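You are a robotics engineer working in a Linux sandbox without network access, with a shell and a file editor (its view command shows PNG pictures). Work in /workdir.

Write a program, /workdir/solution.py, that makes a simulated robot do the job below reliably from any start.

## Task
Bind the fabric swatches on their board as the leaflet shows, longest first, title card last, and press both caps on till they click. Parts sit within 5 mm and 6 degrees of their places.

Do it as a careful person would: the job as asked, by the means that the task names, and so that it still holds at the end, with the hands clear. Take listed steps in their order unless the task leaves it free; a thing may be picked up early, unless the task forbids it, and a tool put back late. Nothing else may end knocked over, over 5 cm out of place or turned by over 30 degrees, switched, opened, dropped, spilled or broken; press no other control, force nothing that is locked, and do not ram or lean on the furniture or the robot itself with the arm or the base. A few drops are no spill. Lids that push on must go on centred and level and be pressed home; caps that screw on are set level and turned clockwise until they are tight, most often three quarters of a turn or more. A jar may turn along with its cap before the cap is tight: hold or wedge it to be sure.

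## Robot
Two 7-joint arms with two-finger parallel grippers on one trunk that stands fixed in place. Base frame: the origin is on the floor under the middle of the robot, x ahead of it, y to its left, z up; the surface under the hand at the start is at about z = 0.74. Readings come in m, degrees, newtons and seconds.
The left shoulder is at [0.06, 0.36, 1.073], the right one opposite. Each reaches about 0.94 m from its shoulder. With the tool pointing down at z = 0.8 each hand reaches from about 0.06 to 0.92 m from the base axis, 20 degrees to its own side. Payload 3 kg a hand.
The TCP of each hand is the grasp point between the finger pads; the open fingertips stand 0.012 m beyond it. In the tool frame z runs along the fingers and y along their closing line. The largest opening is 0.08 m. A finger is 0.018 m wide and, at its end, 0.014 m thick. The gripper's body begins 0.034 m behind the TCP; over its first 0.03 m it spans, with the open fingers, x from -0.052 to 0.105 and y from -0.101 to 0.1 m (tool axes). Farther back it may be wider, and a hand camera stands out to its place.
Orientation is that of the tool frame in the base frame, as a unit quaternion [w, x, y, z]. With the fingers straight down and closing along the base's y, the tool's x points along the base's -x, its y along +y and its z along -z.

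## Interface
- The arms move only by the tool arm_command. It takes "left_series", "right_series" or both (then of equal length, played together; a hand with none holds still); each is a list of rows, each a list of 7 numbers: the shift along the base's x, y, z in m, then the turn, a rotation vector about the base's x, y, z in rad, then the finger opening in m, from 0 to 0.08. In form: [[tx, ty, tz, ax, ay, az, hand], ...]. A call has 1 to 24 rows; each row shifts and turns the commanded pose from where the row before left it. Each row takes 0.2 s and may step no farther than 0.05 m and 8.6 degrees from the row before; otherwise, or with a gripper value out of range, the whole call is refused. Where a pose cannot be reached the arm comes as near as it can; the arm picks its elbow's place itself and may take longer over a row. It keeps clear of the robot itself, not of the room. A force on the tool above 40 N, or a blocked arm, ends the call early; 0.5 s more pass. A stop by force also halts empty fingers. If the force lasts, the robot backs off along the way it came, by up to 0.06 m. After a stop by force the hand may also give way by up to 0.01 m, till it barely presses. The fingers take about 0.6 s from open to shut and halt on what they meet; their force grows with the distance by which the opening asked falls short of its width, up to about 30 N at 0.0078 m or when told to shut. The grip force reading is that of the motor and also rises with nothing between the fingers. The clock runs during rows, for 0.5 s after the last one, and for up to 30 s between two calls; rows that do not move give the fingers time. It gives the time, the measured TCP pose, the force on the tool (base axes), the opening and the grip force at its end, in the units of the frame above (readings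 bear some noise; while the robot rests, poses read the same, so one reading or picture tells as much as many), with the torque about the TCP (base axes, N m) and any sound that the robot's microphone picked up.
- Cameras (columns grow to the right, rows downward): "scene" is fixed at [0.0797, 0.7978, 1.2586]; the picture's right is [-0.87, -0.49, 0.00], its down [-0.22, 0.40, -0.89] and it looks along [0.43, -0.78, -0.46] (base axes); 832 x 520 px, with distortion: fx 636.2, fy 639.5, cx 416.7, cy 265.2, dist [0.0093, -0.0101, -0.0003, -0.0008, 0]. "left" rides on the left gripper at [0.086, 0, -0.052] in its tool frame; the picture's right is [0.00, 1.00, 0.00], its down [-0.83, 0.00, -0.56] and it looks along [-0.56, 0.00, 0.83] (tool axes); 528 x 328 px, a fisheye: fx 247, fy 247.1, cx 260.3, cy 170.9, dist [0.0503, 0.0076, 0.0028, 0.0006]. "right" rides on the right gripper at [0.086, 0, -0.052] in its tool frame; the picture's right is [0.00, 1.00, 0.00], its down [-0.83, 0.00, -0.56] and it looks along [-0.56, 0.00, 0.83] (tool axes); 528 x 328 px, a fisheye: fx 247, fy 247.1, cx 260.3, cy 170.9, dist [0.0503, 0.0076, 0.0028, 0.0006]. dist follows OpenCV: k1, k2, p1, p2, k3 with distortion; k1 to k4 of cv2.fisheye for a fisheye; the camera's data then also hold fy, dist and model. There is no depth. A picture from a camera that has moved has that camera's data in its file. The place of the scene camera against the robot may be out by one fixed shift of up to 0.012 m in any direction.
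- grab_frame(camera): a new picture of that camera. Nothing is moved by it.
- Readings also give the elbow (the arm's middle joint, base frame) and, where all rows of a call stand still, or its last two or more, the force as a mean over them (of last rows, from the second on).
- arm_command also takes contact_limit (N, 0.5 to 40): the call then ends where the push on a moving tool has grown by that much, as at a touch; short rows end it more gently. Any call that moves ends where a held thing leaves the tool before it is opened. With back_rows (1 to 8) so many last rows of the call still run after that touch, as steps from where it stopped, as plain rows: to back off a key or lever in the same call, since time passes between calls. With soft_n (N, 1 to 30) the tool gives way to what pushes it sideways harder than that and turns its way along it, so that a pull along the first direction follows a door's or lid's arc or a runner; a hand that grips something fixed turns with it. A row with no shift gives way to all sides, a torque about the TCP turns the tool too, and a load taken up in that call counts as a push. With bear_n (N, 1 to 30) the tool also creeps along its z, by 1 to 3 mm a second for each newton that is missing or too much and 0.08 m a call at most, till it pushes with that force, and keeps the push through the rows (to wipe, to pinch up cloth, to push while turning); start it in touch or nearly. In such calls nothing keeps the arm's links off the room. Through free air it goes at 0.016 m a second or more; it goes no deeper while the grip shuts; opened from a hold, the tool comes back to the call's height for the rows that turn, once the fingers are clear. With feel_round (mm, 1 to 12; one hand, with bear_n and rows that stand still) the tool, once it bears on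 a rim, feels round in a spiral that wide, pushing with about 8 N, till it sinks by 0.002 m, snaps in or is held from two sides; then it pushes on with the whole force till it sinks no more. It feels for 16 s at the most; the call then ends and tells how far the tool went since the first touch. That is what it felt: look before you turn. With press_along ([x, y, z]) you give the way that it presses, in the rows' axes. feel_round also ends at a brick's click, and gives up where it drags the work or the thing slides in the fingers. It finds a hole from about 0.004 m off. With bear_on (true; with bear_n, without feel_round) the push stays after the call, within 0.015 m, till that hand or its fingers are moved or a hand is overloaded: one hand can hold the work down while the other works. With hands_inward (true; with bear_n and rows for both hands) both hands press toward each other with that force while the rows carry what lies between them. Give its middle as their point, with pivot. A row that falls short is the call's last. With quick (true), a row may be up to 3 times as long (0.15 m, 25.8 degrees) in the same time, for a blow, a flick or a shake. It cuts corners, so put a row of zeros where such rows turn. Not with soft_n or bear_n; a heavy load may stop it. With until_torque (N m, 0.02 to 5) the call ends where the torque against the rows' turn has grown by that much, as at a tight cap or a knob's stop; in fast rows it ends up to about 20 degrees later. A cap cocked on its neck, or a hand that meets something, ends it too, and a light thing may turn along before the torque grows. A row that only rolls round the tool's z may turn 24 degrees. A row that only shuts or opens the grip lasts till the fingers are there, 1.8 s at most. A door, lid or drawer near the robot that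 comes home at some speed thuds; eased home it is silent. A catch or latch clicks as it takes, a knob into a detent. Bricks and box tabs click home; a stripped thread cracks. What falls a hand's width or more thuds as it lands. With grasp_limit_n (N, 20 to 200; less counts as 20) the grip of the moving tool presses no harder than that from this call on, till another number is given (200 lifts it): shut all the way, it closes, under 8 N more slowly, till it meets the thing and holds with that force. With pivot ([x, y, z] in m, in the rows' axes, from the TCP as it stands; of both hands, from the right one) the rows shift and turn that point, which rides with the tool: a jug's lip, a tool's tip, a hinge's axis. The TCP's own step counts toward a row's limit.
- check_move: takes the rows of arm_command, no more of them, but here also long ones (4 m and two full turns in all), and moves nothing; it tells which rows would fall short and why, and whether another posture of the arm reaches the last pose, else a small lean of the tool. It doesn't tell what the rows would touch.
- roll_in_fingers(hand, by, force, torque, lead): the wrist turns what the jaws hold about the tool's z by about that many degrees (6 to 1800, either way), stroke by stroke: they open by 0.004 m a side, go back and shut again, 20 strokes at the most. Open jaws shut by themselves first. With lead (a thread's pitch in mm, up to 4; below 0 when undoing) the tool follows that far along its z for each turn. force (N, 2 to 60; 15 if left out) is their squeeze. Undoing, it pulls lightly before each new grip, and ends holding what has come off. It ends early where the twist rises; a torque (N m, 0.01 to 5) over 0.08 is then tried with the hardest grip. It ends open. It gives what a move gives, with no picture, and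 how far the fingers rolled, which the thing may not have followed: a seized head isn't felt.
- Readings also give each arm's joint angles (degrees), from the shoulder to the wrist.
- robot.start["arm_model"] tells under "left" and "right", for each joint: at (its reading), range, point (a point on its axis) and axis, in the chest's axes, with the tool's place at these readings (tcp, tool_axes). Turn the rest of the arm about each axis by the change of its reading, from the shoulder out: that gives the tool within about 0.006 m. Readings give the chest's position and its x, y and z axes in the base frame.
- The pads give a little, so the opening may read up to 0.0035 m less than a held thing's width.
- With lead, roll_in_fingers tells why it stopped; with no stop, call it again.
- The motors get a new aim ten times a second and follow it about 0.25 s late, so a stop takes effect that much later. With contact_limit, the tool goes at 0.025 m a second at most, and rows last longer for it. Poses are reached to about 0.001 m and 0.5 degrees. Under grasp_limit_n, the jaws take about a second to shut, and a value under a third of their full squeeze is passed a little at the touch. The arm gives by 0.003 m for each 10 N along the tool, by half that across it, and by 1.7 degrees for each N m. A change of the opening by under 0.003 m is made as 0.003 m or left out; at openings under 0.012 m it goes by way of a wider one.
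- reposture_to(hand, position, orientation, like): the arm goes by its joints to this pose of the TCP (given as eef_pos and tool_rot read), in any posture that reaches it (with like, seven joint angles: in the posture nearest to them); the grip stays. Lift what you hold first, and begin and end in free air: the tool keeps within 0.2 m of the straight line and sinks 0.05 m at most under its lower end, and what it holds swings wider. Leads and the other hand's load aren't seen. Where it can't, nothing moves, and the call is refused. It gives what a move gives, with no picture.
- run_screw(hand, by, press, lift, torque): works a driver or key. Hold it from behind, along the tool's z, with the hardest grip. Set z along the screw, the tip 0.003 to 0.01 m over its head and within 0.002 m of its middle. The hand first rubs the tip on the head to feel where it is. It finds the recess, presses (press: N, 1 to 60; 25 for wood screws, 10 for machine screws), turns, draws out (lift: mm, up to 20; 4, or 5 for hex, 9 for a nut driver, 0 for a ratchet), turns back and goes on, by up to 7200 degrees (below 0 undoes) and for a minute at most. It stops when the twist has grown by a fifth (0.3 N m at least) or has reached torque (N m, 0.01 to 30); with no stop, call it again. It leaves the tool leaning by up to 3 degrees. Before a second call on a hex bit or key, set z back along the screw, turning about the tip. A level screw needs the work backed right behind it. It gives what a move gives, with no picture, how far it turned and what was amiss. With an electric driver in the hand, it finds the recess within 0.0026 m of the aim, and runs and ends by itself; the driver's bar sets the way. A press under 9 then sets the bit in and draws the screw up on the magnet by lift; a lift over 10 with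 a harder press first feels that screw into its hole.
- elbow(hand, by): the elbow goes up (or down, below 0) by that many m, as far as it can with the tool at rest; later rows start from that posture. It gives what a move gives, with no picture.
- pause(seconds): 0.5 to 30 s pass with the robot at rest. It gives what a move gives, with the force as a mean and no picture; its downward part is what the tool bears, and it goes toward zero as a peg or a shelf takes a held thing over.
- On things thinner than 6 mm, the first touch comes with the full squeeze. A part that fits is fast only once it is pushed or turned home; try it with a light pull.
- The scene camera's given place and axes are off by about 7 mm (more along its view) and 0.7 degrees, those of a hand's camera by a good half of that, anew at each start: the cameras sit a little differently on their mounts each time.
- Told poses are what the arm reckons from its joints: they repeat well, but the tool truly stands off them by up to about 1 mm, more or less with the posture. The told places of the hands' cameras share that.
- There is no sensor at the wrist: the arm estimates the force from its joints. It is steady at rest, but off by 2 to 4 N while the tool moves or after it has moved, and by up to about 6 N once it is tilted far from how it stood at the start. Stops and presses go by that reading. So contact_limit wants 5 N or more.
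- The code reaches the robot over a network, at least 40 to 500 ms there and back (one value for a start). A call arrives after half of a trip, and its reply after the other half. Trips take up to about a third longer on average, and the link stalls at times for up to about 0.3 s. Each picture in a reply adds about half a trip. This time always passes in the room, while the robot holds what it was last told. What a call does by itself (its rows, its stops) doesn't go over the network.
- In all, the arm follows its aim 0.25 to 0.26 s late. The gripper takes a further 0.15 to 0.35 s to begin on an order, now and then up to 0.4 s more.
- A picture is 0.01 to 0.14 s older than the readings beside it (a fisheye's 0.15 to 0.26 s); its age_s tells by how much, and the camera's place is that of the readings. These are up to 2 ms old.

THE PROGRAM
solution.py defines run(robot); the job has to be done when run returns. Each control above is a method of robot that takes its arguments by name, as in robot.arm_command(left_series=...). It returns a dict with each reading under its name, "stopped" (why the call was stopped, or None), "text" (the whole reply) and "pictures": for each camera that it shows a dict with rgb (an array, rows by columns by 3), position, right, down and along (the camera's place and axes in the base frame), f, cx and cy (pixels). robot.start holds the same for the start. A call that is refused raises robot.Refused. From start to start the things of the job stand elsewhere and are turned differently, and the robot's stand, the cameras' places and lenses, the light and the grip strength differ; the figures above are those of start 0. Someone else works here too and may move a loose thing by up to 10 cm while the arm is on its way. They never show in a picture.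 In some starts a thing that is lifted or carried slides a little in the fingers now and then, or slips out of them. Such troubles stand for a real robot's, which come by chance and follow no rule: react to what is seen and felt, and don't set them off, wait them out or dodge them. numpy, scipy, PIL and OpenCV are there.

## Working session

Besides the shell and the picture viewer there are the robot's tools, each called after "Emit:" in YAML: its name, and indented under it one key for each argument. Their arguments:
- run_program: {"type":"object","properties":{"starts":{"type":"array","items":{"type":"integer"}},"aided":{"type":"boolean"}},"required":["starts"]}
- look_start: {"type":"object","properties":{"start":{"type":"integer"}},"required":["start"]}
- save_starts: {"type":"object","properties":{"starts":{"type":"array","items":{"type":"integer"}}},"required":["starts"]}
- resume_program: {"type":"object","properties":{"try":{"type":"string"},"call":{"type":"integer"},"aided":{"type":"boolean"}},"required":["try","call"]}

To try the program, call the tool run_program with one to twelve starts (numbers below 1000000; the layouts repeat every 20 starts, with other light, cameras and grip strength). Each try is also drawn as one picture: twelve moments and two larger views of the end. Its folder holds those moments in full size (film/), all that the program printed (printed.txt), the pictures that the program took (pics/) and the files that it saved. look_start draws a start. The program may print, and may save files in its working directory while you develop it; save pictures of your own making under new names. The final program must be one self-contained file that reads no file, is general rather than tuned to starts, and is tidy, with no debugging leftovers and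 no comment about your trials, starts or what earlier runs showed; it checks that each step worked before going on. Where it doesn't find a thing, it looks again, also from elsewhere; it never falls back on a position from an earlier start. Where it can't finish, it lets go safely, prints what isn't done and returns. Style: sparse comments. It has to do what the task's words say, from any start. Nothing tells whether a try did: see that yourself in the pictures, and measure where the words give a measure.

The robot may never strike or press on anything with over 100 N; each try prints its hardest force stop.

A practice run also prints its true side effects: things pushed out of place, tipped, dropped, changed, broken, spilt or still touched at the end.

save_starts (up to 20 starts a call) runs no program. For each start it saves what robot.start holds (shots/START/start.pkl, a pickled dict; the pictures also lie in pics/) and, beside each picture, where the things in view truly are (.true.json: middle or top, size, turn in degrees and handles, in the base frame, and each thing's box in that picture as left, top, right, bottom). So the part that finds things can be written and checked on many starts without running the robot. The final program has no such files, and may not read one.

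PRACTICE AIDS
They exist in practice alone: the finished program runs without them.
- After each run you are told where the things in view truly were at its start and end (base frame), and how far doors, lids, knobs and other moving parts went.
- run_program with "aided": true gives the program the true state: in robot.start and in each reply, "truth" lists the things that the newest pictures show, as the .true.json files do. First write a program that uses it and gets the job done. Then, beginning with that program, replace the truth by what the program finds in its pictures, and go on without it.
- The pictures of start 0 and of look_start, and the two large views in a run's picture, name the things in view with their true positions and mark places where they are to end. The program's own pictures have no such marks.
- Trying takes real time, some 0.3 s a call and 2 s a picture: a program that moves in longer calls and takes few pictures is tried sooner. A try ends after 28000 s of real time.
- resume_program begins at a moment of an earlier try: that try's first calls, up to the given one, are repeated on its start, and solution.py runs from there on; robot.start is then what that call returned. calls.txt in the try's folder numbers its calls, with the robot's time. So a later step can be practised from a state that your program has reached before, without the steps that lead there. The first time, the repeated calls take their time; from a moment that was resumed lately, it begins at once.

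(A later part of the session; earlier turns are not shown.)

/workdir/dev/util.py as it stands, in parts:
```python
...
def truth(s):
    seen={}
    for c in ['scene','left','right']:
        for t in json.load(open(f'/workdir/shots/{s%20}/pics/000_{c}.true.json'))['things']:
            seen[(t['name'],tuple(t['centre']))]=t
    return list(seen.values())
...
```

View /workdir/pics/a.png

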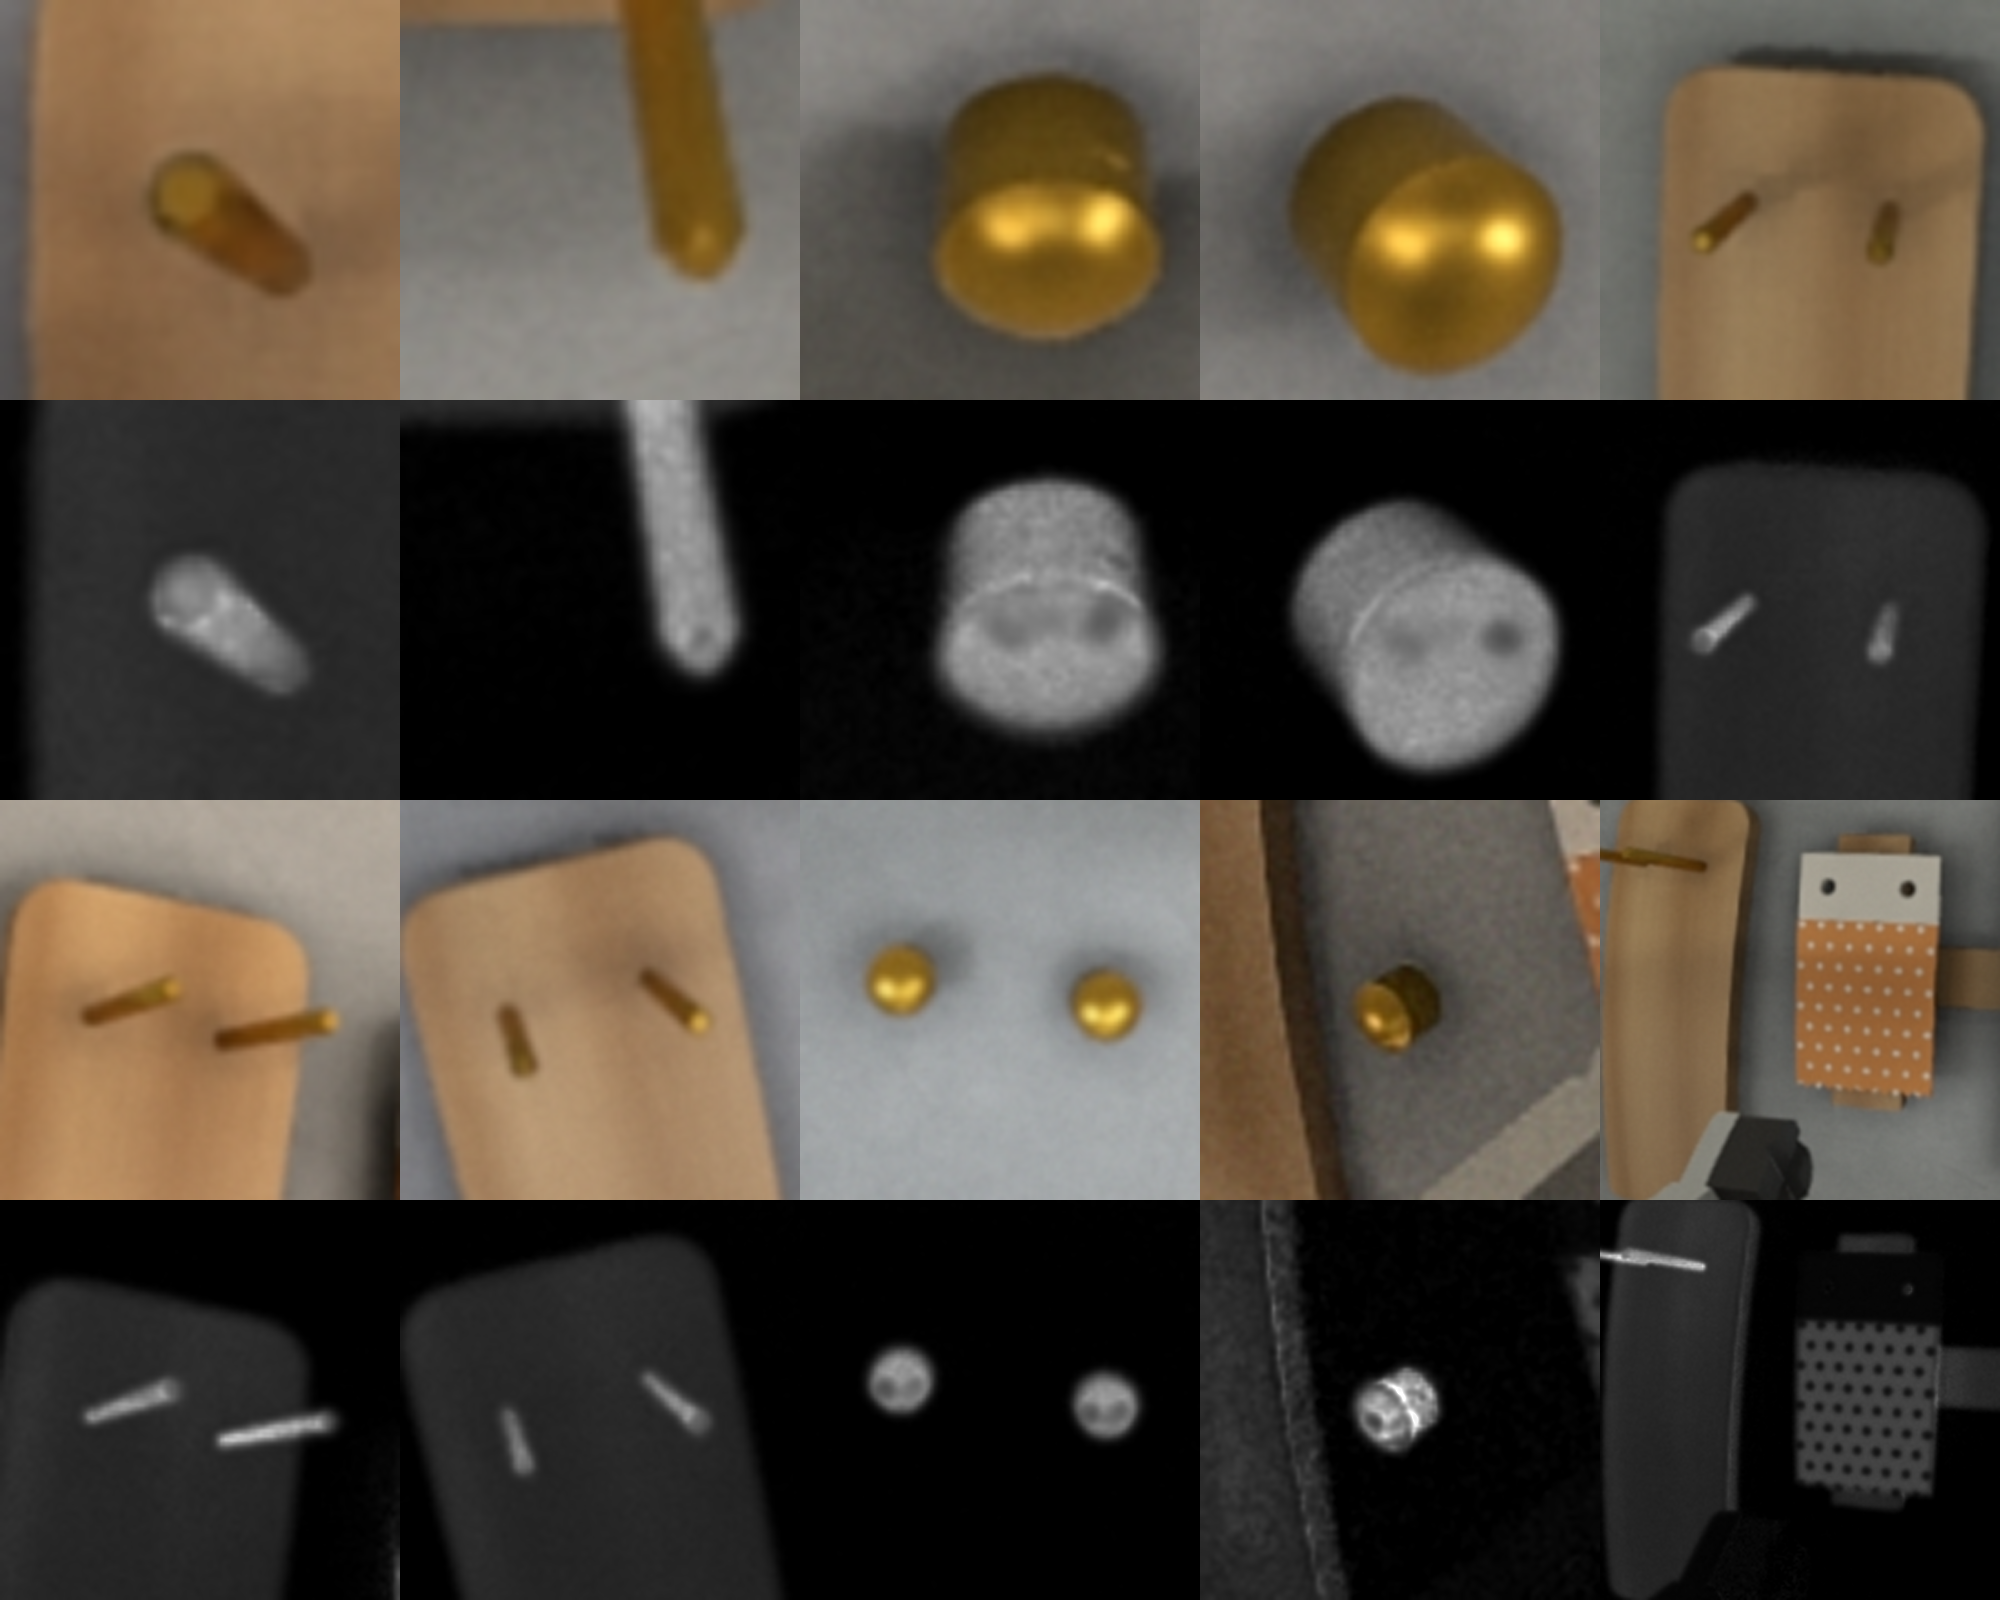

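```bash
cd /workdir; ls; ls dev; cat dev/p1_head.py dev/p2_view.py
```

```text
dev
pics
runs
shots
solution.py
start0
base.py
geo.py
mont.py
p1_head.py
p2_view.py
p3_cards.py
util.py
"""Binds the fabric swatches on their board, longest first, title card last, and presses both caps on."""
import cv2
import numpy as np
from scipy.optimize import least_squares, linear_sum_assignment
from scipy.spatial.transform import Rotation

MM = 0.001
UP = np.array([0.0, 0.0, 1.0])
TABLE = 0.74

# A card's frame lies on its top face midway between the holes, with x toward the punched end.
LENGTHS = np.array([168, 153, 138, 123, 108, 93, 78, 63]) * MM
TITLE = len(LENGTHS) - 1
WIDTH, THICK, HOLE_R, HOLE_GAP, MARGIN = 56 * MM, 5 * MM, 3.25 * MM, 32 * MM, 13 * MM
ON_REST = TABLE + 16 * MM
HOLES = np.array([[0, HOLE_GAP / 2, 0], [0, -HOLE_GAP / 2, 0]])

# The board's frame lies midway between the posts, with x toward the near end.
BOARD_L, BOARD_W, BOARD_END = 195 * MM, 72 * MM, 27 * MM
BOARD_TOP, POST_TOP, POST_R = TABLE + 12 * MM, TABLE + 62 * MM, 2.25 * MM
CAP_R, CAP_H = 8.5 * MM, 16 * MM


def turn(yaw, pitch=0.0):
    """Frame whose x heads toward yaw and rises by pitch (degrees)."""
    return Rotation.from_euler("ZY", [yaw, -pitch], degrees=True).as_matrix()


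def heading(axis):
    return np.degrees(np.arctan2(axis[1], axis[0]))


def wrap(angle):
    return (angle + 180) % 360 - 180


def spin(vector):
    return Rotation.from_rotvec(vector).as_matrix()


def at_height(p, z):
    return np.array([p[0], p[1], z])


def apart(a, b):
    return float(np.hypot(a[0] - b[0], a[1] - b[1]))


def lattice(xs, ys, zs=(0.0,)):
    return np.stack(np.meshgrid(xs, ys, zs, indexing="ij"), -1).reshape(-1, 3)


def ramp(x, low, high):
    return np.clip((x - low) / (high - low), 0, 1)


# ---------------------------------------------------------------- pictures

class Camera:
    """What has been learnt of one hand camera: its mounting error and its colour cast."""

    def __init__(self):
        self.error = np.zeros(6)
        self.casts = []
        self.sightings = []

    def learn_cast(self, view):
        points = lattice(np.arange(0.36, 0.76, 0.01), np.arange(-0.45, 0.55, 0.01), [TABLE])
        raw = view.pick(view.rgb, points[view.sees(points)])
        raw = raw[(raw.min(1) > 25) & (raw.max(1) < 250)]
        if len(raw) < 200:
            return
        chroma = np.log(raw / raw[:, 1:2])
        mode = np.median(chroma, 0)
        for radius in (0.15, 0.08, 0.05):
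            near = np.linalg.norm(chroma - mode, axis=1) < radius
            if near.any():
                mode = chroma[near].mean(0)
        self.casts.append(mode)

    def calibrate(self):
        """Fits the mounting error to cards that were seen on their rests from several places."""
        groups = [g for g in self.sightings if len(g) > 1]
        if not groups:
            return

        def misses(x):
            self.error = x[:6]
            out = [x[:3] / np.radians(0.5), x[3:6] / (4 * MM)]
            for group, (px, py, yaw) in zip(groups, x[6:].reshape(-1, 3)):
                holes = np.array([px, py, ON_REST]) + HOLES @ turn(yaw).T
                seen = np.array([view.hit(pixels, ON_REST) for view, pixels, _ in group])
                sigma = np.array([s for _, _, s in group])[:, None]
                miss = seen - holes
                out.append((miss.mean(1)[:, :2] / np.hypot(sigma, 0.3 * MM)).ravel())
                out.append(((miss[:, 0] - miss[:, 1])[:, :2] / sigma).ravel())
            return np.concatenate(out)

        start = list(self.error)
        for group in groups:
            a, b = group[-1][0].hit(group[-1][1], ON_REST)
            start += [*(a + b)[:2] / 2, heading(a - b) - 90]
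        scale = [0.005] * 3 + [MM] * 3 + [MM, MM, 1.0] * len(groups)
        x = least_squares(misses, start, x_scale=scale, loss="soft_l1", f_scale=2.0, max_nfev=20).x
        self.error = least_squares(misses, x, x_scale=scale, loss="cauchy", f_scale=2.0, max_nfev=20).x[:6]


class View:
    """A hand camera's picture, with the pose of the hand that took it."""

    def __init__(self, picture, camera, tcp, axes, opening):
        self.camera, self.tcp, self.axes = camera, tcp, axes
        self.rgb = np.asarray(picture["rgb"], np.float32)
        self.told_place = np.array(picture["position"], float)
        self.told_axes = Rotation.from_matrix(np.array([picture[k] for k in ("right", "down", "along")]).T).as_matrix()
        self.focal = np.array([picture["f"], picture["fy"]])
        self.middle = np.array([picture["cx"], picture["cy"]])
        self.lens = np.array(picture["dist"], float)
        self.clear = self._clear_part(opening)

    @property
    def place(self):
        return self.told_place + self.told_axes @ self.camera.error[3:]

    @property
    def frame(self):
        return self.told_axes @ spin(self.camera.error[:3])

    def _stretch(self, angle):
        return 1 + sum(k * angle ** (2 * i + 2) for i, k in enumerate(self.lens))

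    def project(self, points):
        q = (points - self.place) @ self.frame
        off = np.hypot(q[..., 0], q[..., 1]) + 1e-12
        angle = np.arctan2(off, q[..., 2])
        return q[..., :2] * (angle * self._stretch(angle) / off)[..., None] * self.focal + self.middle

    def hit(self, pixels, z):
        """Where the pixels' rays meet the level plane at z."""
        m = (pixels - self.middle) / self.focal
        angle = off = np.linalg.norm(m, axis=-1, keepdims=True) + 1e-12
        for _ in range(8):
            angle = off / self._stretch(angle)
        ray = np.concatenate([m * np.sin(angle) / off, np.cos(angle)], -1) @ self.frame.T
        return self.place + ray * (z - self.place[2]) / ray[..., 2:]

    def _clear_part(self, opening):
        rows, cols = np.indices(self.rgb.shape[:2])
        clear = (np.hypot(cols - self.middle[0], rows - self.middle[1]) < 1.1 * self.focal[0]).astype(np.uint8)
        clear[:2] = clear[-2:] = clear[:, :2] = clear[:, -2:] = 0
        for side in (-1, 1):
            pad = lattice([-0.011, 0.011], side * (opening / 2 + np.array([-0.001, 0.017])), [-0.011, 0.012])
            root = lattice([-0.013, 0.013], side * (opening / 2 + np.array([0.008, 0.03])), [-0.04, -0.022])
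            heel = lattice([-0.02, 0.023], side * np.array([0.045, 0.105]), [-0.06, -0.035])
            for part in (pad, np.vstack([root, pad[(pad[:, 2] < 0) & (abs(pad[:, 1]) > opening / 2)]]), heel):
                self.hide(self.tcp + part @ self.axes.T, clear)
        return clear

    def hide(self, corners, clear=None):
        outline = cv2.convexHull(np.round(self.project(corners)).astype(np.int32))
        cv2.fillConvexPoly(self.clear if clear is None else clear, outline, 0)

    def pick(self, image, points, how=cv2.INTER_LINEAR):
        pixels = self.project(points).astype(np.float32).reshape(-1, 2)
        count = len(pixels)
        grid = np.resize(pixels, (count // 512 + 1, 512, 2))
        values = cv2.remap(image, grid, None, how, borderMode=cv2.BORDER_CONSTANT)
        return values.reshape(-1, *image.shape[2:])[:count].reshape(points.shape[:-1] + image.shape[2:])

    def sees(self, points):
        return self.pick(self.clear, points, cv2.INTER_NEAREST) > 0

    def colour(self, points):
        """Colours at the points, balanced so that the table is grey."""
        cast = np.median(self.camera.casts, 0) if self.camera.casts else np.zeros(3)
        return np.maximum(self.pick(self.rgb, points, cv2.INTER_CUBIC), 0) / np.exp(cast).astype(np.float32)

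    def grain(self, points):
        """Size of a pixel on a level surface at the points."""
        reach = np.linalg.norm(points - self.place, axis=-1)
        return reach / self.focal[0] * np.sqrt(reach / np.maximum(self.place[2] - points[..., 2], MM))


def chroma(colour):
    """Logarithms of red and blue over green."""
    logs = np.log(colour + 6)
    return np.stack([logs[..., 0] - logs[..., 1], logs[..., 2] - logs[..., 1]], -1)


def level_grid(centre, half_x, half_y, step, z):
    xs, ys = centre[0] + np.arange(-half_x, half_x, step), centre[1] + np.arange(-half_y, half_y, step)
    return lattice(xs, ys, [z]).reshape(len(xs), len(ys), 3)


def peaks(score, floor, spacing):
    top = cv2.dilate(score, np.ones((spacing, spacing), np.uint8))
    found = np.argwhere((score >= top) & (score > floor))
    return sorted(map(tuple, found), key=lambda at: -score[at])


def ring(radius):
    half = int(np.ceil(radius)) + 1
    rows, cols = np.indices((2 * half + 1, 2 * half + 1)) - half
    return (abs(np.hypot(rows, cols) - radius) < 0.6).astype(np.uint8)


def best_step(strength, offsets):
    """Place and height of the peak of each row, preferring those near offset 0."""
    at = np.argmax((strength * np.exp(-0.8 * (offsets / offsets[-1]) ** 2))[:, 1:-1], 1) + 1
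    rows = np.arange(len(at))
    for _ in range(3):
        at = np.clip(at + np.argmax([strength[rows, at + k] for k in (-1, 0, 1)], 0) - 1, 1, len(offsets) - 2)
    a, b, c = (strength[rows, at + k] for k in (-1, 0, 1))
    shift = np.clip(0.5 * (a - c) / np.minimum(a - 2 * b + c, -1e-9), -1, 1)
    return offsets[at] + shift * (offsets[1] - offsets[0]), np.where((b >= a) & (b >= c), b, 0)
```

```bash
cd /workdir; cat dev/p3_cards.py dev/util.py dev/base.py dev/mont.py; cat solution.py | tail -60
```

```text
# ---------------------------------------------------------------- cards

class Card:
    def __init__(self, place, axes, length=None):
        self.place, self.axes, self.length = place, axes, length
        self.tint = np.zeros(2)
        self.support = 0.0
        self.grain = MM

    @property
    def yaw(self):
        return heading(self.axes[:, 0])

    @property
    def tilt(self):
        return np.degrees(np.arccos(np.clip(self.axes[2, 2], -1, 1)))

    def points(self, local):
        return self.place + np.asarray(local) @ self.axes.T

    def corners(self, margin=0.0):
        ends = [MARGIN - (self.length or LENGTHS[-1]) - margin, MARGIN + margin]
        return self.points(lattice(ends, [-WIDTH / 2 - margin, WIDTH / 2 + margin], [-THICK, 0]))


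def card_edges(length, title):
    """Points on a card's edges, their normals, their weights and whether they lie on its outline."""
    rows = []
    for angle in np.arange(0, 2 * np.pi, np.pi / 8):
        normal = np.array([np.cos(angle), np.sin(angle), 0])
        rows += [(hole + HOLE_R * normal, normal, 1.0, False) for hole in HOLES]
    for y in np.linspace(-24, 24, 13) * MM:
        rows.append(([MARGIN, y, 0], [1, 0, 0], 0.8, True))
        if not title:
            rows.append(([-MARGIN, y, 0], [1, 0, 0], 0.3, False))
    for x in np.arange(10 * MM, MARGIN - length + 5 * MM, -4 * MM):
        rows += [([x, s * WIDTH / 2, 0], [0, s, 0], 0.6 if x > -MARGIN else 0.4, True) for s in (-1, 1)]
    return [np.array(column) for column in zip(*rows)]


def fit_card(view, card, title, level=True, windows=(2.5, 1.5, 1.0)):
    """Moves the card onto its edges in the picture; a level card keeps its height and tilt."""
    local, normals, weights, outline = card_edges(min(card.length or LENGTHS[-1], 0.11), title)
    along = np.cross(normals, UP)
    free = [0, 1, 5] if level else list(range(6))
    first = card.place, card.axes
    for window in windows:
        grain = float(view.grain(card.place))
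        half = max(window * MM, 2 * grain)
        offsets = np.linspace(-half, half, 21)
        spread = np.where(np.arange(len(local)) < 32, 0.3, 1.3)[:, None] * np.linspace(-1, 1, 3) * MM
        probes = (local[:, None, None] + offsets[None, :, None, None] * normals[:, None, None]
                  + spread[:, None, :, None] * along[:, None, None])
        step = 0.6 * grain * normals[:, None, None]
        ahead, behind = (view.colour(card.points(probes + s * step)).mean(2) for s in (1, -1))
        bright = np.maximum(ahead, behind).max((1, 2))[:, None] + 15
        shift, strength = best_step(np.linalg.norm(ahead - behind, axis=2) / bright, offsets)

        eye = (view.place - card.place) @ card.axes - local
        facing = np.sum(eye * normals, 1)
        usable = view.sees(card.points(probes[:, ::10, 1])).all(1) & ~(outline & (facing * THICK > 0.5 * MM * eye[:, 2]))
        weight = weights * usable * ramp(strength, 0.03, 0.12)
        # An edge point fixes the card only across the plane through the edge and the camera.
        across = normals - np.outer(facing / eye[:, 2], UP)
        jacobian = np.hstack([across, np.cross(local, across)])[:, free]
        drift = np.r_[(card.place - first[0]) @ card.axes, Rotation.from_matrix(first[1].T @ card.axes).as_rotvec()][free]
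        prior = np.diag(0.3 * grain / np.array([0.01, 0.01, 0.01, 0.1, 0.2, 0.2])[free])
        x, miss = np.zeros(len(free)), shift
        for scale in np.geomspace(half, 0.5 * grain, 6):
            w = weight / np.sqrt(1 + (miss / scale) ** 2)
            x = np.linalg.lstsq(np.vstack([jacobian * w[:, None], prior]), np.r_[shift * w, -prior @ drift], rcond=None)[0]
            miss = shift - jacobian @ x
        move = np.zeros(6)
        move[free] = x
        card.place, card.axes = card.points(move[:3]), card.axes @ spin(move[3:])
    good = (strength > 0.05) & (abs(miss) < max(0.45 * MM, 0.9 * grain))
    card.support = float(np.sum(good * usable * weights) / max(np.sum(usable * weights), 35))
    card.grain = grain
    return card


def fabric_profile(view, card):
    """Chroma, pattern strength and visibility of the strip behind the card's header, by millimetres from its end."""
    xs = MARGIN - np.arange(-4, 200) * MM
    points = card.points(lattice(xs, np.arange(-25, 26) * MM)).reshape(len(xs), 51, 3)
    colour, seen = view.colour(points), view.sees(points)
    light = np.log(colour.mean(2) + 10)
    spots = cv2.morphologyEx(cv2.GaussianBlur(light, (0, 0), 0.8), cv2.MORPH_TOPHAT, np.ones((5, 5), np.uint8))
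    lanes = [np.s_[:, 1:10], np.s_[:, 41:50]]
    pattern = np.stack([spots[lane].max(1) for lane in lanes], 1)
    pattern = cv2.morphologyEx(pattern, cv2.MORPH_CLOSE, np.ones((9, 1), np.uint8))
    tint = np.stack([chroma(colour[lane].mean(1)) for lane in lanes], 1)
    visible = np.stack([seen[lane].all(1) for lane in lanes], 1)
    return tint[4:], pattern[4:], visible[4:]


def read_fabric(view, card):
    """Sets the card's tint and, if its far end shows, its length; returns how much it looks like fabric."""
    tint, pattern, visible = fabric_profile(view, card)
    near = visible[30:58]
    if near.sum() < 16:
        return 0.0
    card.tint, usual = tint[30:58][near].mean(0), np.median(pattern[30:58][near])
    tint = cv2.blur(tint, (1, 7))
    off = np.linalg.norm(tint - card.tint, axis=2)
    vivid = np.linalg.norm(card.tint)
    like = 1 - ramp(off, 0.03 + 0.3 * vivid, 0.05 + 0.6 * vivid)
    if vivid < 0.15:
        like = np.minimum(like, ramp(pattern / usual, 0.35, 0.65))
    votes = ((2 * like - 1) * visible).sum(1)
    end = 55 + int(np.argmax(np.cumsum(votes[55:185])))
    card.length = (end + 1) * MM if visible[end - 4:end + 10].any(1).all() else None
    return float(np.mean(like[30:58][near]) * max(ramp(usual, 0.03, 0.1), ramp(vivid, 0.1, 0.4)))


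def is_title(colour):
    return chroma(colour)[0] < -0.3


def find_cards(view, z=ON_REST):
    """All cards whose two holes show in the picture, taken to lie level at about z."""
    step, height = 0.8 * MM, view.place[2] - z
    grid = level_grid(view.place, min(0.3, 1.5 * height), min(0.32, 1.7 * height), step, z)
    light = cv2.GaussianBlur(np.log(view.colour(grid)[..., 1] + 10), (0, 0), 1.0)
    usable = cv2.erode((view.sees(grid) & (view.grain(grid) < 2.1 * MM)).astype(np.uint8), ring(7))
    score = (cv2.erode(light, ring(5.8 * MM / step)) - cv2.GaussianBlur(light, (0, 0), 1.3)) * usable
    holes = [grid[at] for at in peaks(score, 0.12, 9)[:80]]
    plain = lattice(np.array([-9, -6.5, 6.5, 9]) * MM, np.linspace(-23, 23, 12) * MM)
    cards = []
    for i, a in enumerate(holes):
        for b in holes[:i]:
            scale = HOLE_GAP / max(apart(a, b), MM)
            if not 0.82 < scale < 1.16:
                continue
            middle = (a + b) / 2
            if abs(scale - 1) > 0.04:
                middle = view.place + (middle - view.place) * scale
            options = [Card(middle, turn(heading(a - b) + side)) for side in (90, -90)]
            header = view.colour(options[0].points(plain))
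            if np.log(header[:, 1] + 10).std() > 0.2 or chroma(header).std(0).max() > 0.07:
                continue
            title = is_title(header.mean(0))
            if not title and np.linalg.norm(chroma(header.mean(0))) > 0.22:
                continue
            fabric = []
            for card in options:
                fit_card(view, card, title)
                likeness = read_fabric(view, card)
                if title:
                    likeness *= card.tint[0] < -0.3
                fabric.append(likeness * card.support)
            card = options[int(np.argmax(fabric))]
            if card.support > 0.5 and max(fabric) > 0.3 and min(fabric) < 0.75 * max(fabric):
                card.title = title
                cards.append(card)
    return cards


import sys,glob,pickle,os,json,time
import numpy as np
sys.path.insert(0,'/workdir/dev')
from mont import mont
src=''.join(open(f).read() for f in sorted(glob.glob('/workdir/dev/p[0-9]_*.py')))
open('/tmp/sol.py','w').write(src)
sys.path.insert(0,'/tmp')
from sol import *
def loadview(f,cam):
    d=pickle.load(open(f,'rb')); h=d['cam']; q=d[h+'_tool_rot']
    v=View(d['pic'],cam,np.array(d[h+'_eef_pos']),Rotation.from_quat([q[1],q[2],q[3],q[0]]).as_matrix(),d[h+'_opening'])
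    v.truth=d.get('truth'); v.name=f
    return v
def truth(s):
    seen={}
    for c in ['scene','left','right']:
        for t in json.load(open(f'/workdir/shots/{s%20}/pics/000_{c}.true.json'))['things']:
            seen[(t['name'],tuple(t['centre']))]=t
    return list(seen.values())
def tcards(T):
    o=[]
    for t in T:
        if t['name'] in('fabric swatch','title card'):
            L=t['size'][1];y=t['yaw']+90
            o.append((L,np.array(t['centre'])+turn(y)[:,0]*(L/2-0.013),y))
    return o
SURV=[r for r in sorted(glob.glob('/workdir/runs/00[67]_start*')) if not r.endswith('start4')]
import numpy as np, pickle, time
from scipy.spatial.transform import Rotation as Rot
DOWN = np.array([[-1.,0,0],[0,1,0],[0,0,-1]])
def tool(yaw, pitch=0.0):
    return Rot.from_euler('z',yaw,degrees=True).as_matrix() @ Rot.from_euler('y',pitch,degrees=True).as_matrix() @ DOWN
class A:
    def __init__(s, robot):
        s.r=robot; s.last=robot.start; s.grip={h:robot.start[h+'_opening'] for h in('left','right')}; s.n=0
        s.grip={h:min(0.08,g) for h,g in s.grip.items()}
    def pose(s,h):
        q=s.last[h+'_tool_rot']
        return np.array(s.last[h+'_eef_pos']), Rot.from_quat([q[1],q[2],q[3],q[0]]).as_matrix()
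    def go(s,h,p=None,R=None,g=None,step=0.04,hold=0,**kw):
        p0,R0=s.pose(h)
        p=p0 if p is None else np.array(p,float); R=R0 if R is None else R
        if g is not None: s.grip[h]=g
        d=p-p0; w=Rot.from_matrix(R@R0.T).as_rotvec()
        n=max(1,int(np.ceil(max(np.linalg.norm(d)/step,np.degrees(np.linalg.norm(w))/8.4))))
        rows=[[*(d/n),*(w/n),s.grip[h]]]*n+[[0,0,0,0,0,0,s.grip[h]]]*hold
        rows=[[float(x) for x in r] for r in rows]
        for i in range(0,len(rows),24):
            s.last=s.r.arm_command(**{h+'_series':rows[i:i+24]},**kw)
            if s.last['stopped']: break
        L=s.last
        log('go',h,np.round(p,4),'->',L[h+'_eef_pos'],'F',L[h+'_wrist_force'],'T',L[h+'_torque'],'open',L[h+'_opening'],L[h+'_finger_force'],'stop',L['stopped'],'pics',list(L.get('pictures',{})),'t',L['t'])
        return L
    def snap(s,cam,name):
        r=s.r.grab_frame(camera=cam)
        d={k:v for k,v in s.last.items() if k!='pictures'}
        d['pic']=r['pictures'][cam]; d['cam']=cam; d['truth']=r.get('truth')
        pickle.dump(d,open(f'{name}.pkl','wb'))
        return r
def lean(yaw,pitch):
    return Rot.from_euler('ZY',[yaw,-pitch],degrees=True).as_matrix()@np.diag([1.,-1,-1])
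def u(yaw): return np.array([np.cos(np.radians(yaw)),np.sin(np.radians(yaw)),0])
Z=np.array([0,0,1.])
def log(*a):
    print(*a,file=open('log.txt','a'))
import sys,pickle,numpy as np,cv2
from PIL import Image
def mont(ims,cols,scale,out):
    ims=[cv2.resize(i,None,fx=scale,fy=scale,interpolation=cv2.INTER_CUBIC) if scale!=1 else i for i in ims]
    H=max(i.shape[0] for i in ims);W=max(i.shape[1] for i in ims)
    rows=(len(ims)+cols-1)//cols
    M=np.zeros((rows*H,cols*W,3),np.uint8)
    for k,i in enumerate(ims): M[k//cols*H:k//cols*H+i.shape[0],k%cols*W:k%cols*W+i.shape[1]]=i
    Image.fromarray(M).save(out)
if __name__=='__main__':
    out,cols,scale=sys.argv[1],int(sys.argv[2]),float(sys.argv[3])
    ims=[pickle.load(open(f,'rb'))['pic']['rgb'] if f.endswith('pkl') else np.array(Image.open(f).convert('RGB')) for f in sys.argv[4:]]
    mont(ims,cols,scale,out)
import numpy as np, pickle, time
from scipy.spatial.transform import Rotation as Rot
DOWN = np.array([[-1.,0,0],[0,1,0],[0,0,-1]])
def tool(yaw, pitch=0.0):
    return Rot.from_euler('z',yaw,degrees=True).as_matrix() @ Rot.from_euler('y',pitch,degrees=True).as_matrix() @ DOWN
class A:
    def __init__(s, robot):
        s.r=robot; s.last=robot.start; s.grip={h:robot.start[h+'_opening'] for h in('left','right')}; s.n=0
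        s.grip={h:min(0.08,g) for h,g in s.grip.items()}
    def pose(s,h):
        q=s.last[h+'_tool_rot']
        return np.array(s.last[h+'_eef_pos']), Rot.from_quat([q[1],q[2],q[3],q[0]]).as_matrix()
    def go(s,h,p=None,R=None,g=None,step=0.04,hold=0,**kw):
        p0,R0=s.pose(h)
        p=p0 if p is None else np.array(p,float); R=R0 if R is None else R
        if g is not None: s.grip[h]=g
        d=p-p0; w=Rot.from_matrix(R@R0.T).as_rotvec()
        n=max(1,int(np.ceil(max(np.linalg.norm(d)/step,np.degrees(np.linalg.norm(w))/8.4))))
        rows=[[*(d/n),*(w/n),s.grip[h]]]*n+[[0,0,0,0,0,0,s.grip[h]]]*hold
        rows=[[float(x) for x in r] for r in rows]
        for i in range(0,len(rows),24):
            s.last=s.r.arm_command(**{h+'_series':rows[i:i+24]},**kw)
            if s.last['stopped']: break
        L=s.last
        log('go',h,np.round(p,4),'->',L[h+'_eef_pos'],'F',L[h+'_wrist_force'],'T',L[h+'_torque'],'open',L[h+'_opening'],L[h+'_finger_force'],'stop',L['stopped'],'pics',list(L.get('pictures',{})),'t',L['t'])
        return L
    def snap(s,cam,name):
        r=s.r.grab_frame(camera=cam)
        d={k:v for k,v in s.last.items() if k!='pictures'}
        d['pic']=r['pictures'][cam]; d['cam']=cam; d['truth']=r.get('truth')
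        pickle.dump(d,open(f'{name}.pkl','wb'))
        return r
def lean(yaw,pitch):
    return Rot.from_euler('ZY',[yaw,-pitch],degrees=True).as_matrix()@np.diag([1.,-1,-1])
def u(yaw): return np.array([np.cos(np.radians(yaw)),np.sin(np.radians(yaw)),0])
Z=np.array([0,0,1.])
def log(*a):
    print(*a,file=open('log.txt','a'))
def run(robot):
    a=A(robot)
    a.go('right',[0.48,-0.40,0.98],tool(0))
    c=robot.start['pictures']['scene']
    if abs(c['position'][2]-1.0942)<0.001:
        az=np.degrees(np.arctan2(c['along'][1],c['along'][0]))
        p=np.array(c['position'])+u(az)*0.42-Z*0.05
        a.go('left',p,tool(az+90),hold=2); a.snap('scene','h0')
        a.go('left',p,tool(az),hold=2); a.snap('scene','h1')
        a.go('left',p,tool(az),g=0.02,hold=6); a.snap('scene','h2')
        a.go('left',p,tool(az-90),g=0.08,hold=4); a.snap('scene','h3')
        return
    for h,s in (('left',1),('right',-1)):
        a.go(h,[0.50,s*0.09,0.93],tool(0),hold=2); a.snap(h,h+'0')
        a.go(h,[0.50,s*0.36,0.93],tool(0),hold=2); a.snap(h,h+'1')
        a.go(h,[0.58,s*0.36,0.92],tool(-90*s))
        a.go(h,[0.68,s*0.36,0.90],lean(0,30),hold=2); a.snap(h,h+'2')
        a.go(h,[0.68,s*0.20,0.88],lean(0,30),hold=2); a.snap(h,h+'3')
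        a.go(h,[0.68,s*0.04,0.90],lean(0,30),hold=2); a.snap(h,h+'4')
        a.go(h,[0.58,s*0.45,0.95],lean(0,15),hold=2)
```

View /workdir/start0/pics/000_scene.png

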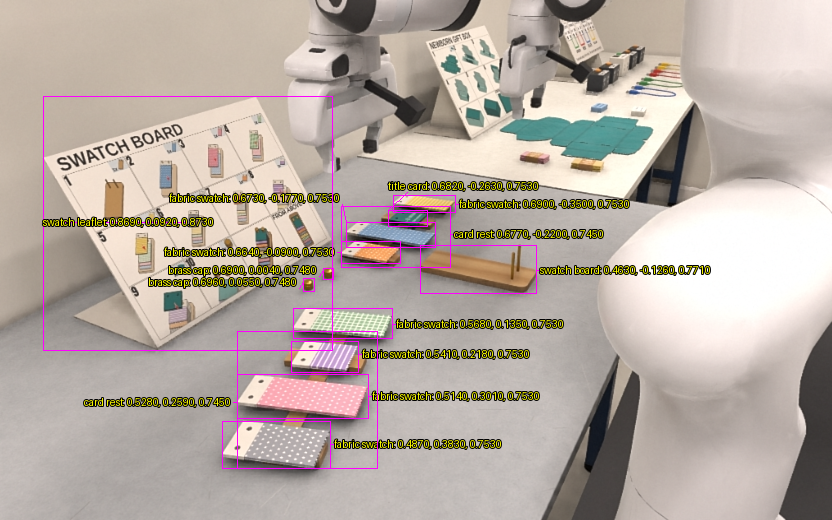

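```bash
cd /workdir; python3 dev/mont.py /tmp/m.png 3 1 runs/006_start1/{left,right}{0,1,2,3,4}.pkl; python3 -c "
import sys; sys.path.insert(0,'dev')
from util import *
for t in truth(1): print(t)
" | cut -c1-250
```

```text
{'name': 'swatch board', 'centre': [0.677, 0.0, 0.771], 'size': [0.072, 0.195, 0.062], 'yaw': -90.0, 'tilt': 0, 'foot_top_z': [0.74, 0.802], 'box': [383, 181, 449, 270]}
{'name': 'fabric swatch', 'centre': [0.58, -0.214, 0.753], 'size': [0.056, 0.168, 0.005], 'yaw': -79.0, 'tilt': 0, 'foot_top_z': [0.751, 0.756], 'box': [296, 135, 340, 229]}
{'name': 'fabric swatch', 'centre': [0.591, 0.302, 0.753], 'size': [0.056, 0.153, 0.005], 'yaw': -102.0, 'tilt': 0, 'foot_top_z': [0.751, 0.756], 'box': [503, 154, 552, 215]}
{'name': 'fabric swatch', 'centre': [0.554, 0.132, 0.753], 'size': [0.056, 0.138, 0.005], 'yaw': -102.0, 'tilt': 0, 'foot_top_z': [0.751, 0.756], 'box': [462, 135, 518, 204]}
{'name': 'fabric swatch', 'centre': [0.614, -0.384, 0.753], 'size': [0.056, 0.123, 0.005], 'yaw': -79.0, 'tilt': 0, 'foot_top_z': [0.751, 0.756], 'box': [181, 171, 237, 233]}
{'name': 'fabric swatch', 'centre': [0.609, 0.387, 0.753], 'size': [0.056, 0.108, 0.005], 'yaw': -102.0, 'tilt': 0, 'foot_top_z': [0.751, 0.756], 'box': [524, 172, 559, 210]}
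{'name': 'fabric swatch', 'centre': [0.563, -0.128, 0.753], 'size': [0.056, 0.093, 0.005], 'yaw': -79.0, 'tilt': 0, 'foot_top_z': [0.751, 0.756], 'box': [357, 150, 396, 205]}
{'name': 'fabric swatch', 'centre': [0.572, 0.217, 0.753], 'size': [0.056, 0.078, 0.005], 'yaw': -102.0, 'tilt': 0, 'foot_top_z': [0.751, 0.756], 'box': [494, 162, 528, 198]}
{'name': 'title card', 'centre': [0.597, -0.299, 0.753], 'size': [0.056, 0.063, 0.005], 'yaw': -79.0, 'tilt': 0, 'foot_top_z': [0.751, 0.756], 'box': [242, 177, 286, 215]}
{'name': 'brass cap', 'centre': [0.514, -0.043, 0.748], 'size': [0.017, 0.017, 0.016], 'yaw': -96.0, 'tilt': 0, 'foot_top_z': [0.74, 0.756], 'box': [421, 143, 435, 157]}
{'name': 'brass cap', 'centre': [0.537, -0.001, 0.748], 'size': [0.017, 0.017, 0.016], 'yaw': -144.0, 'tilt': 0, 'foot_top_z': [0.74, 0.756], 'box': [436, 156, 449, 169]}
{'name': 'card rest', 'centre': [0.589, -0.256, 0.745], 'size': [0.3, 0.11, 0.011], 'yaw': -79.0, 'tilt': 0, 'foot_top_z': [0.74, 0.751], 'box': [193, 141, 386, 224]}
{'name': 'card rest', 'centre': [0.582, 0.26, 0.745], 'size': [0.3, 0.11, 0.011], 'yaw': -102.0, 'tilt': 0, 'foot_top_z': [0.74, 0.751], 'box': [467, 142, 555, 212]}
```

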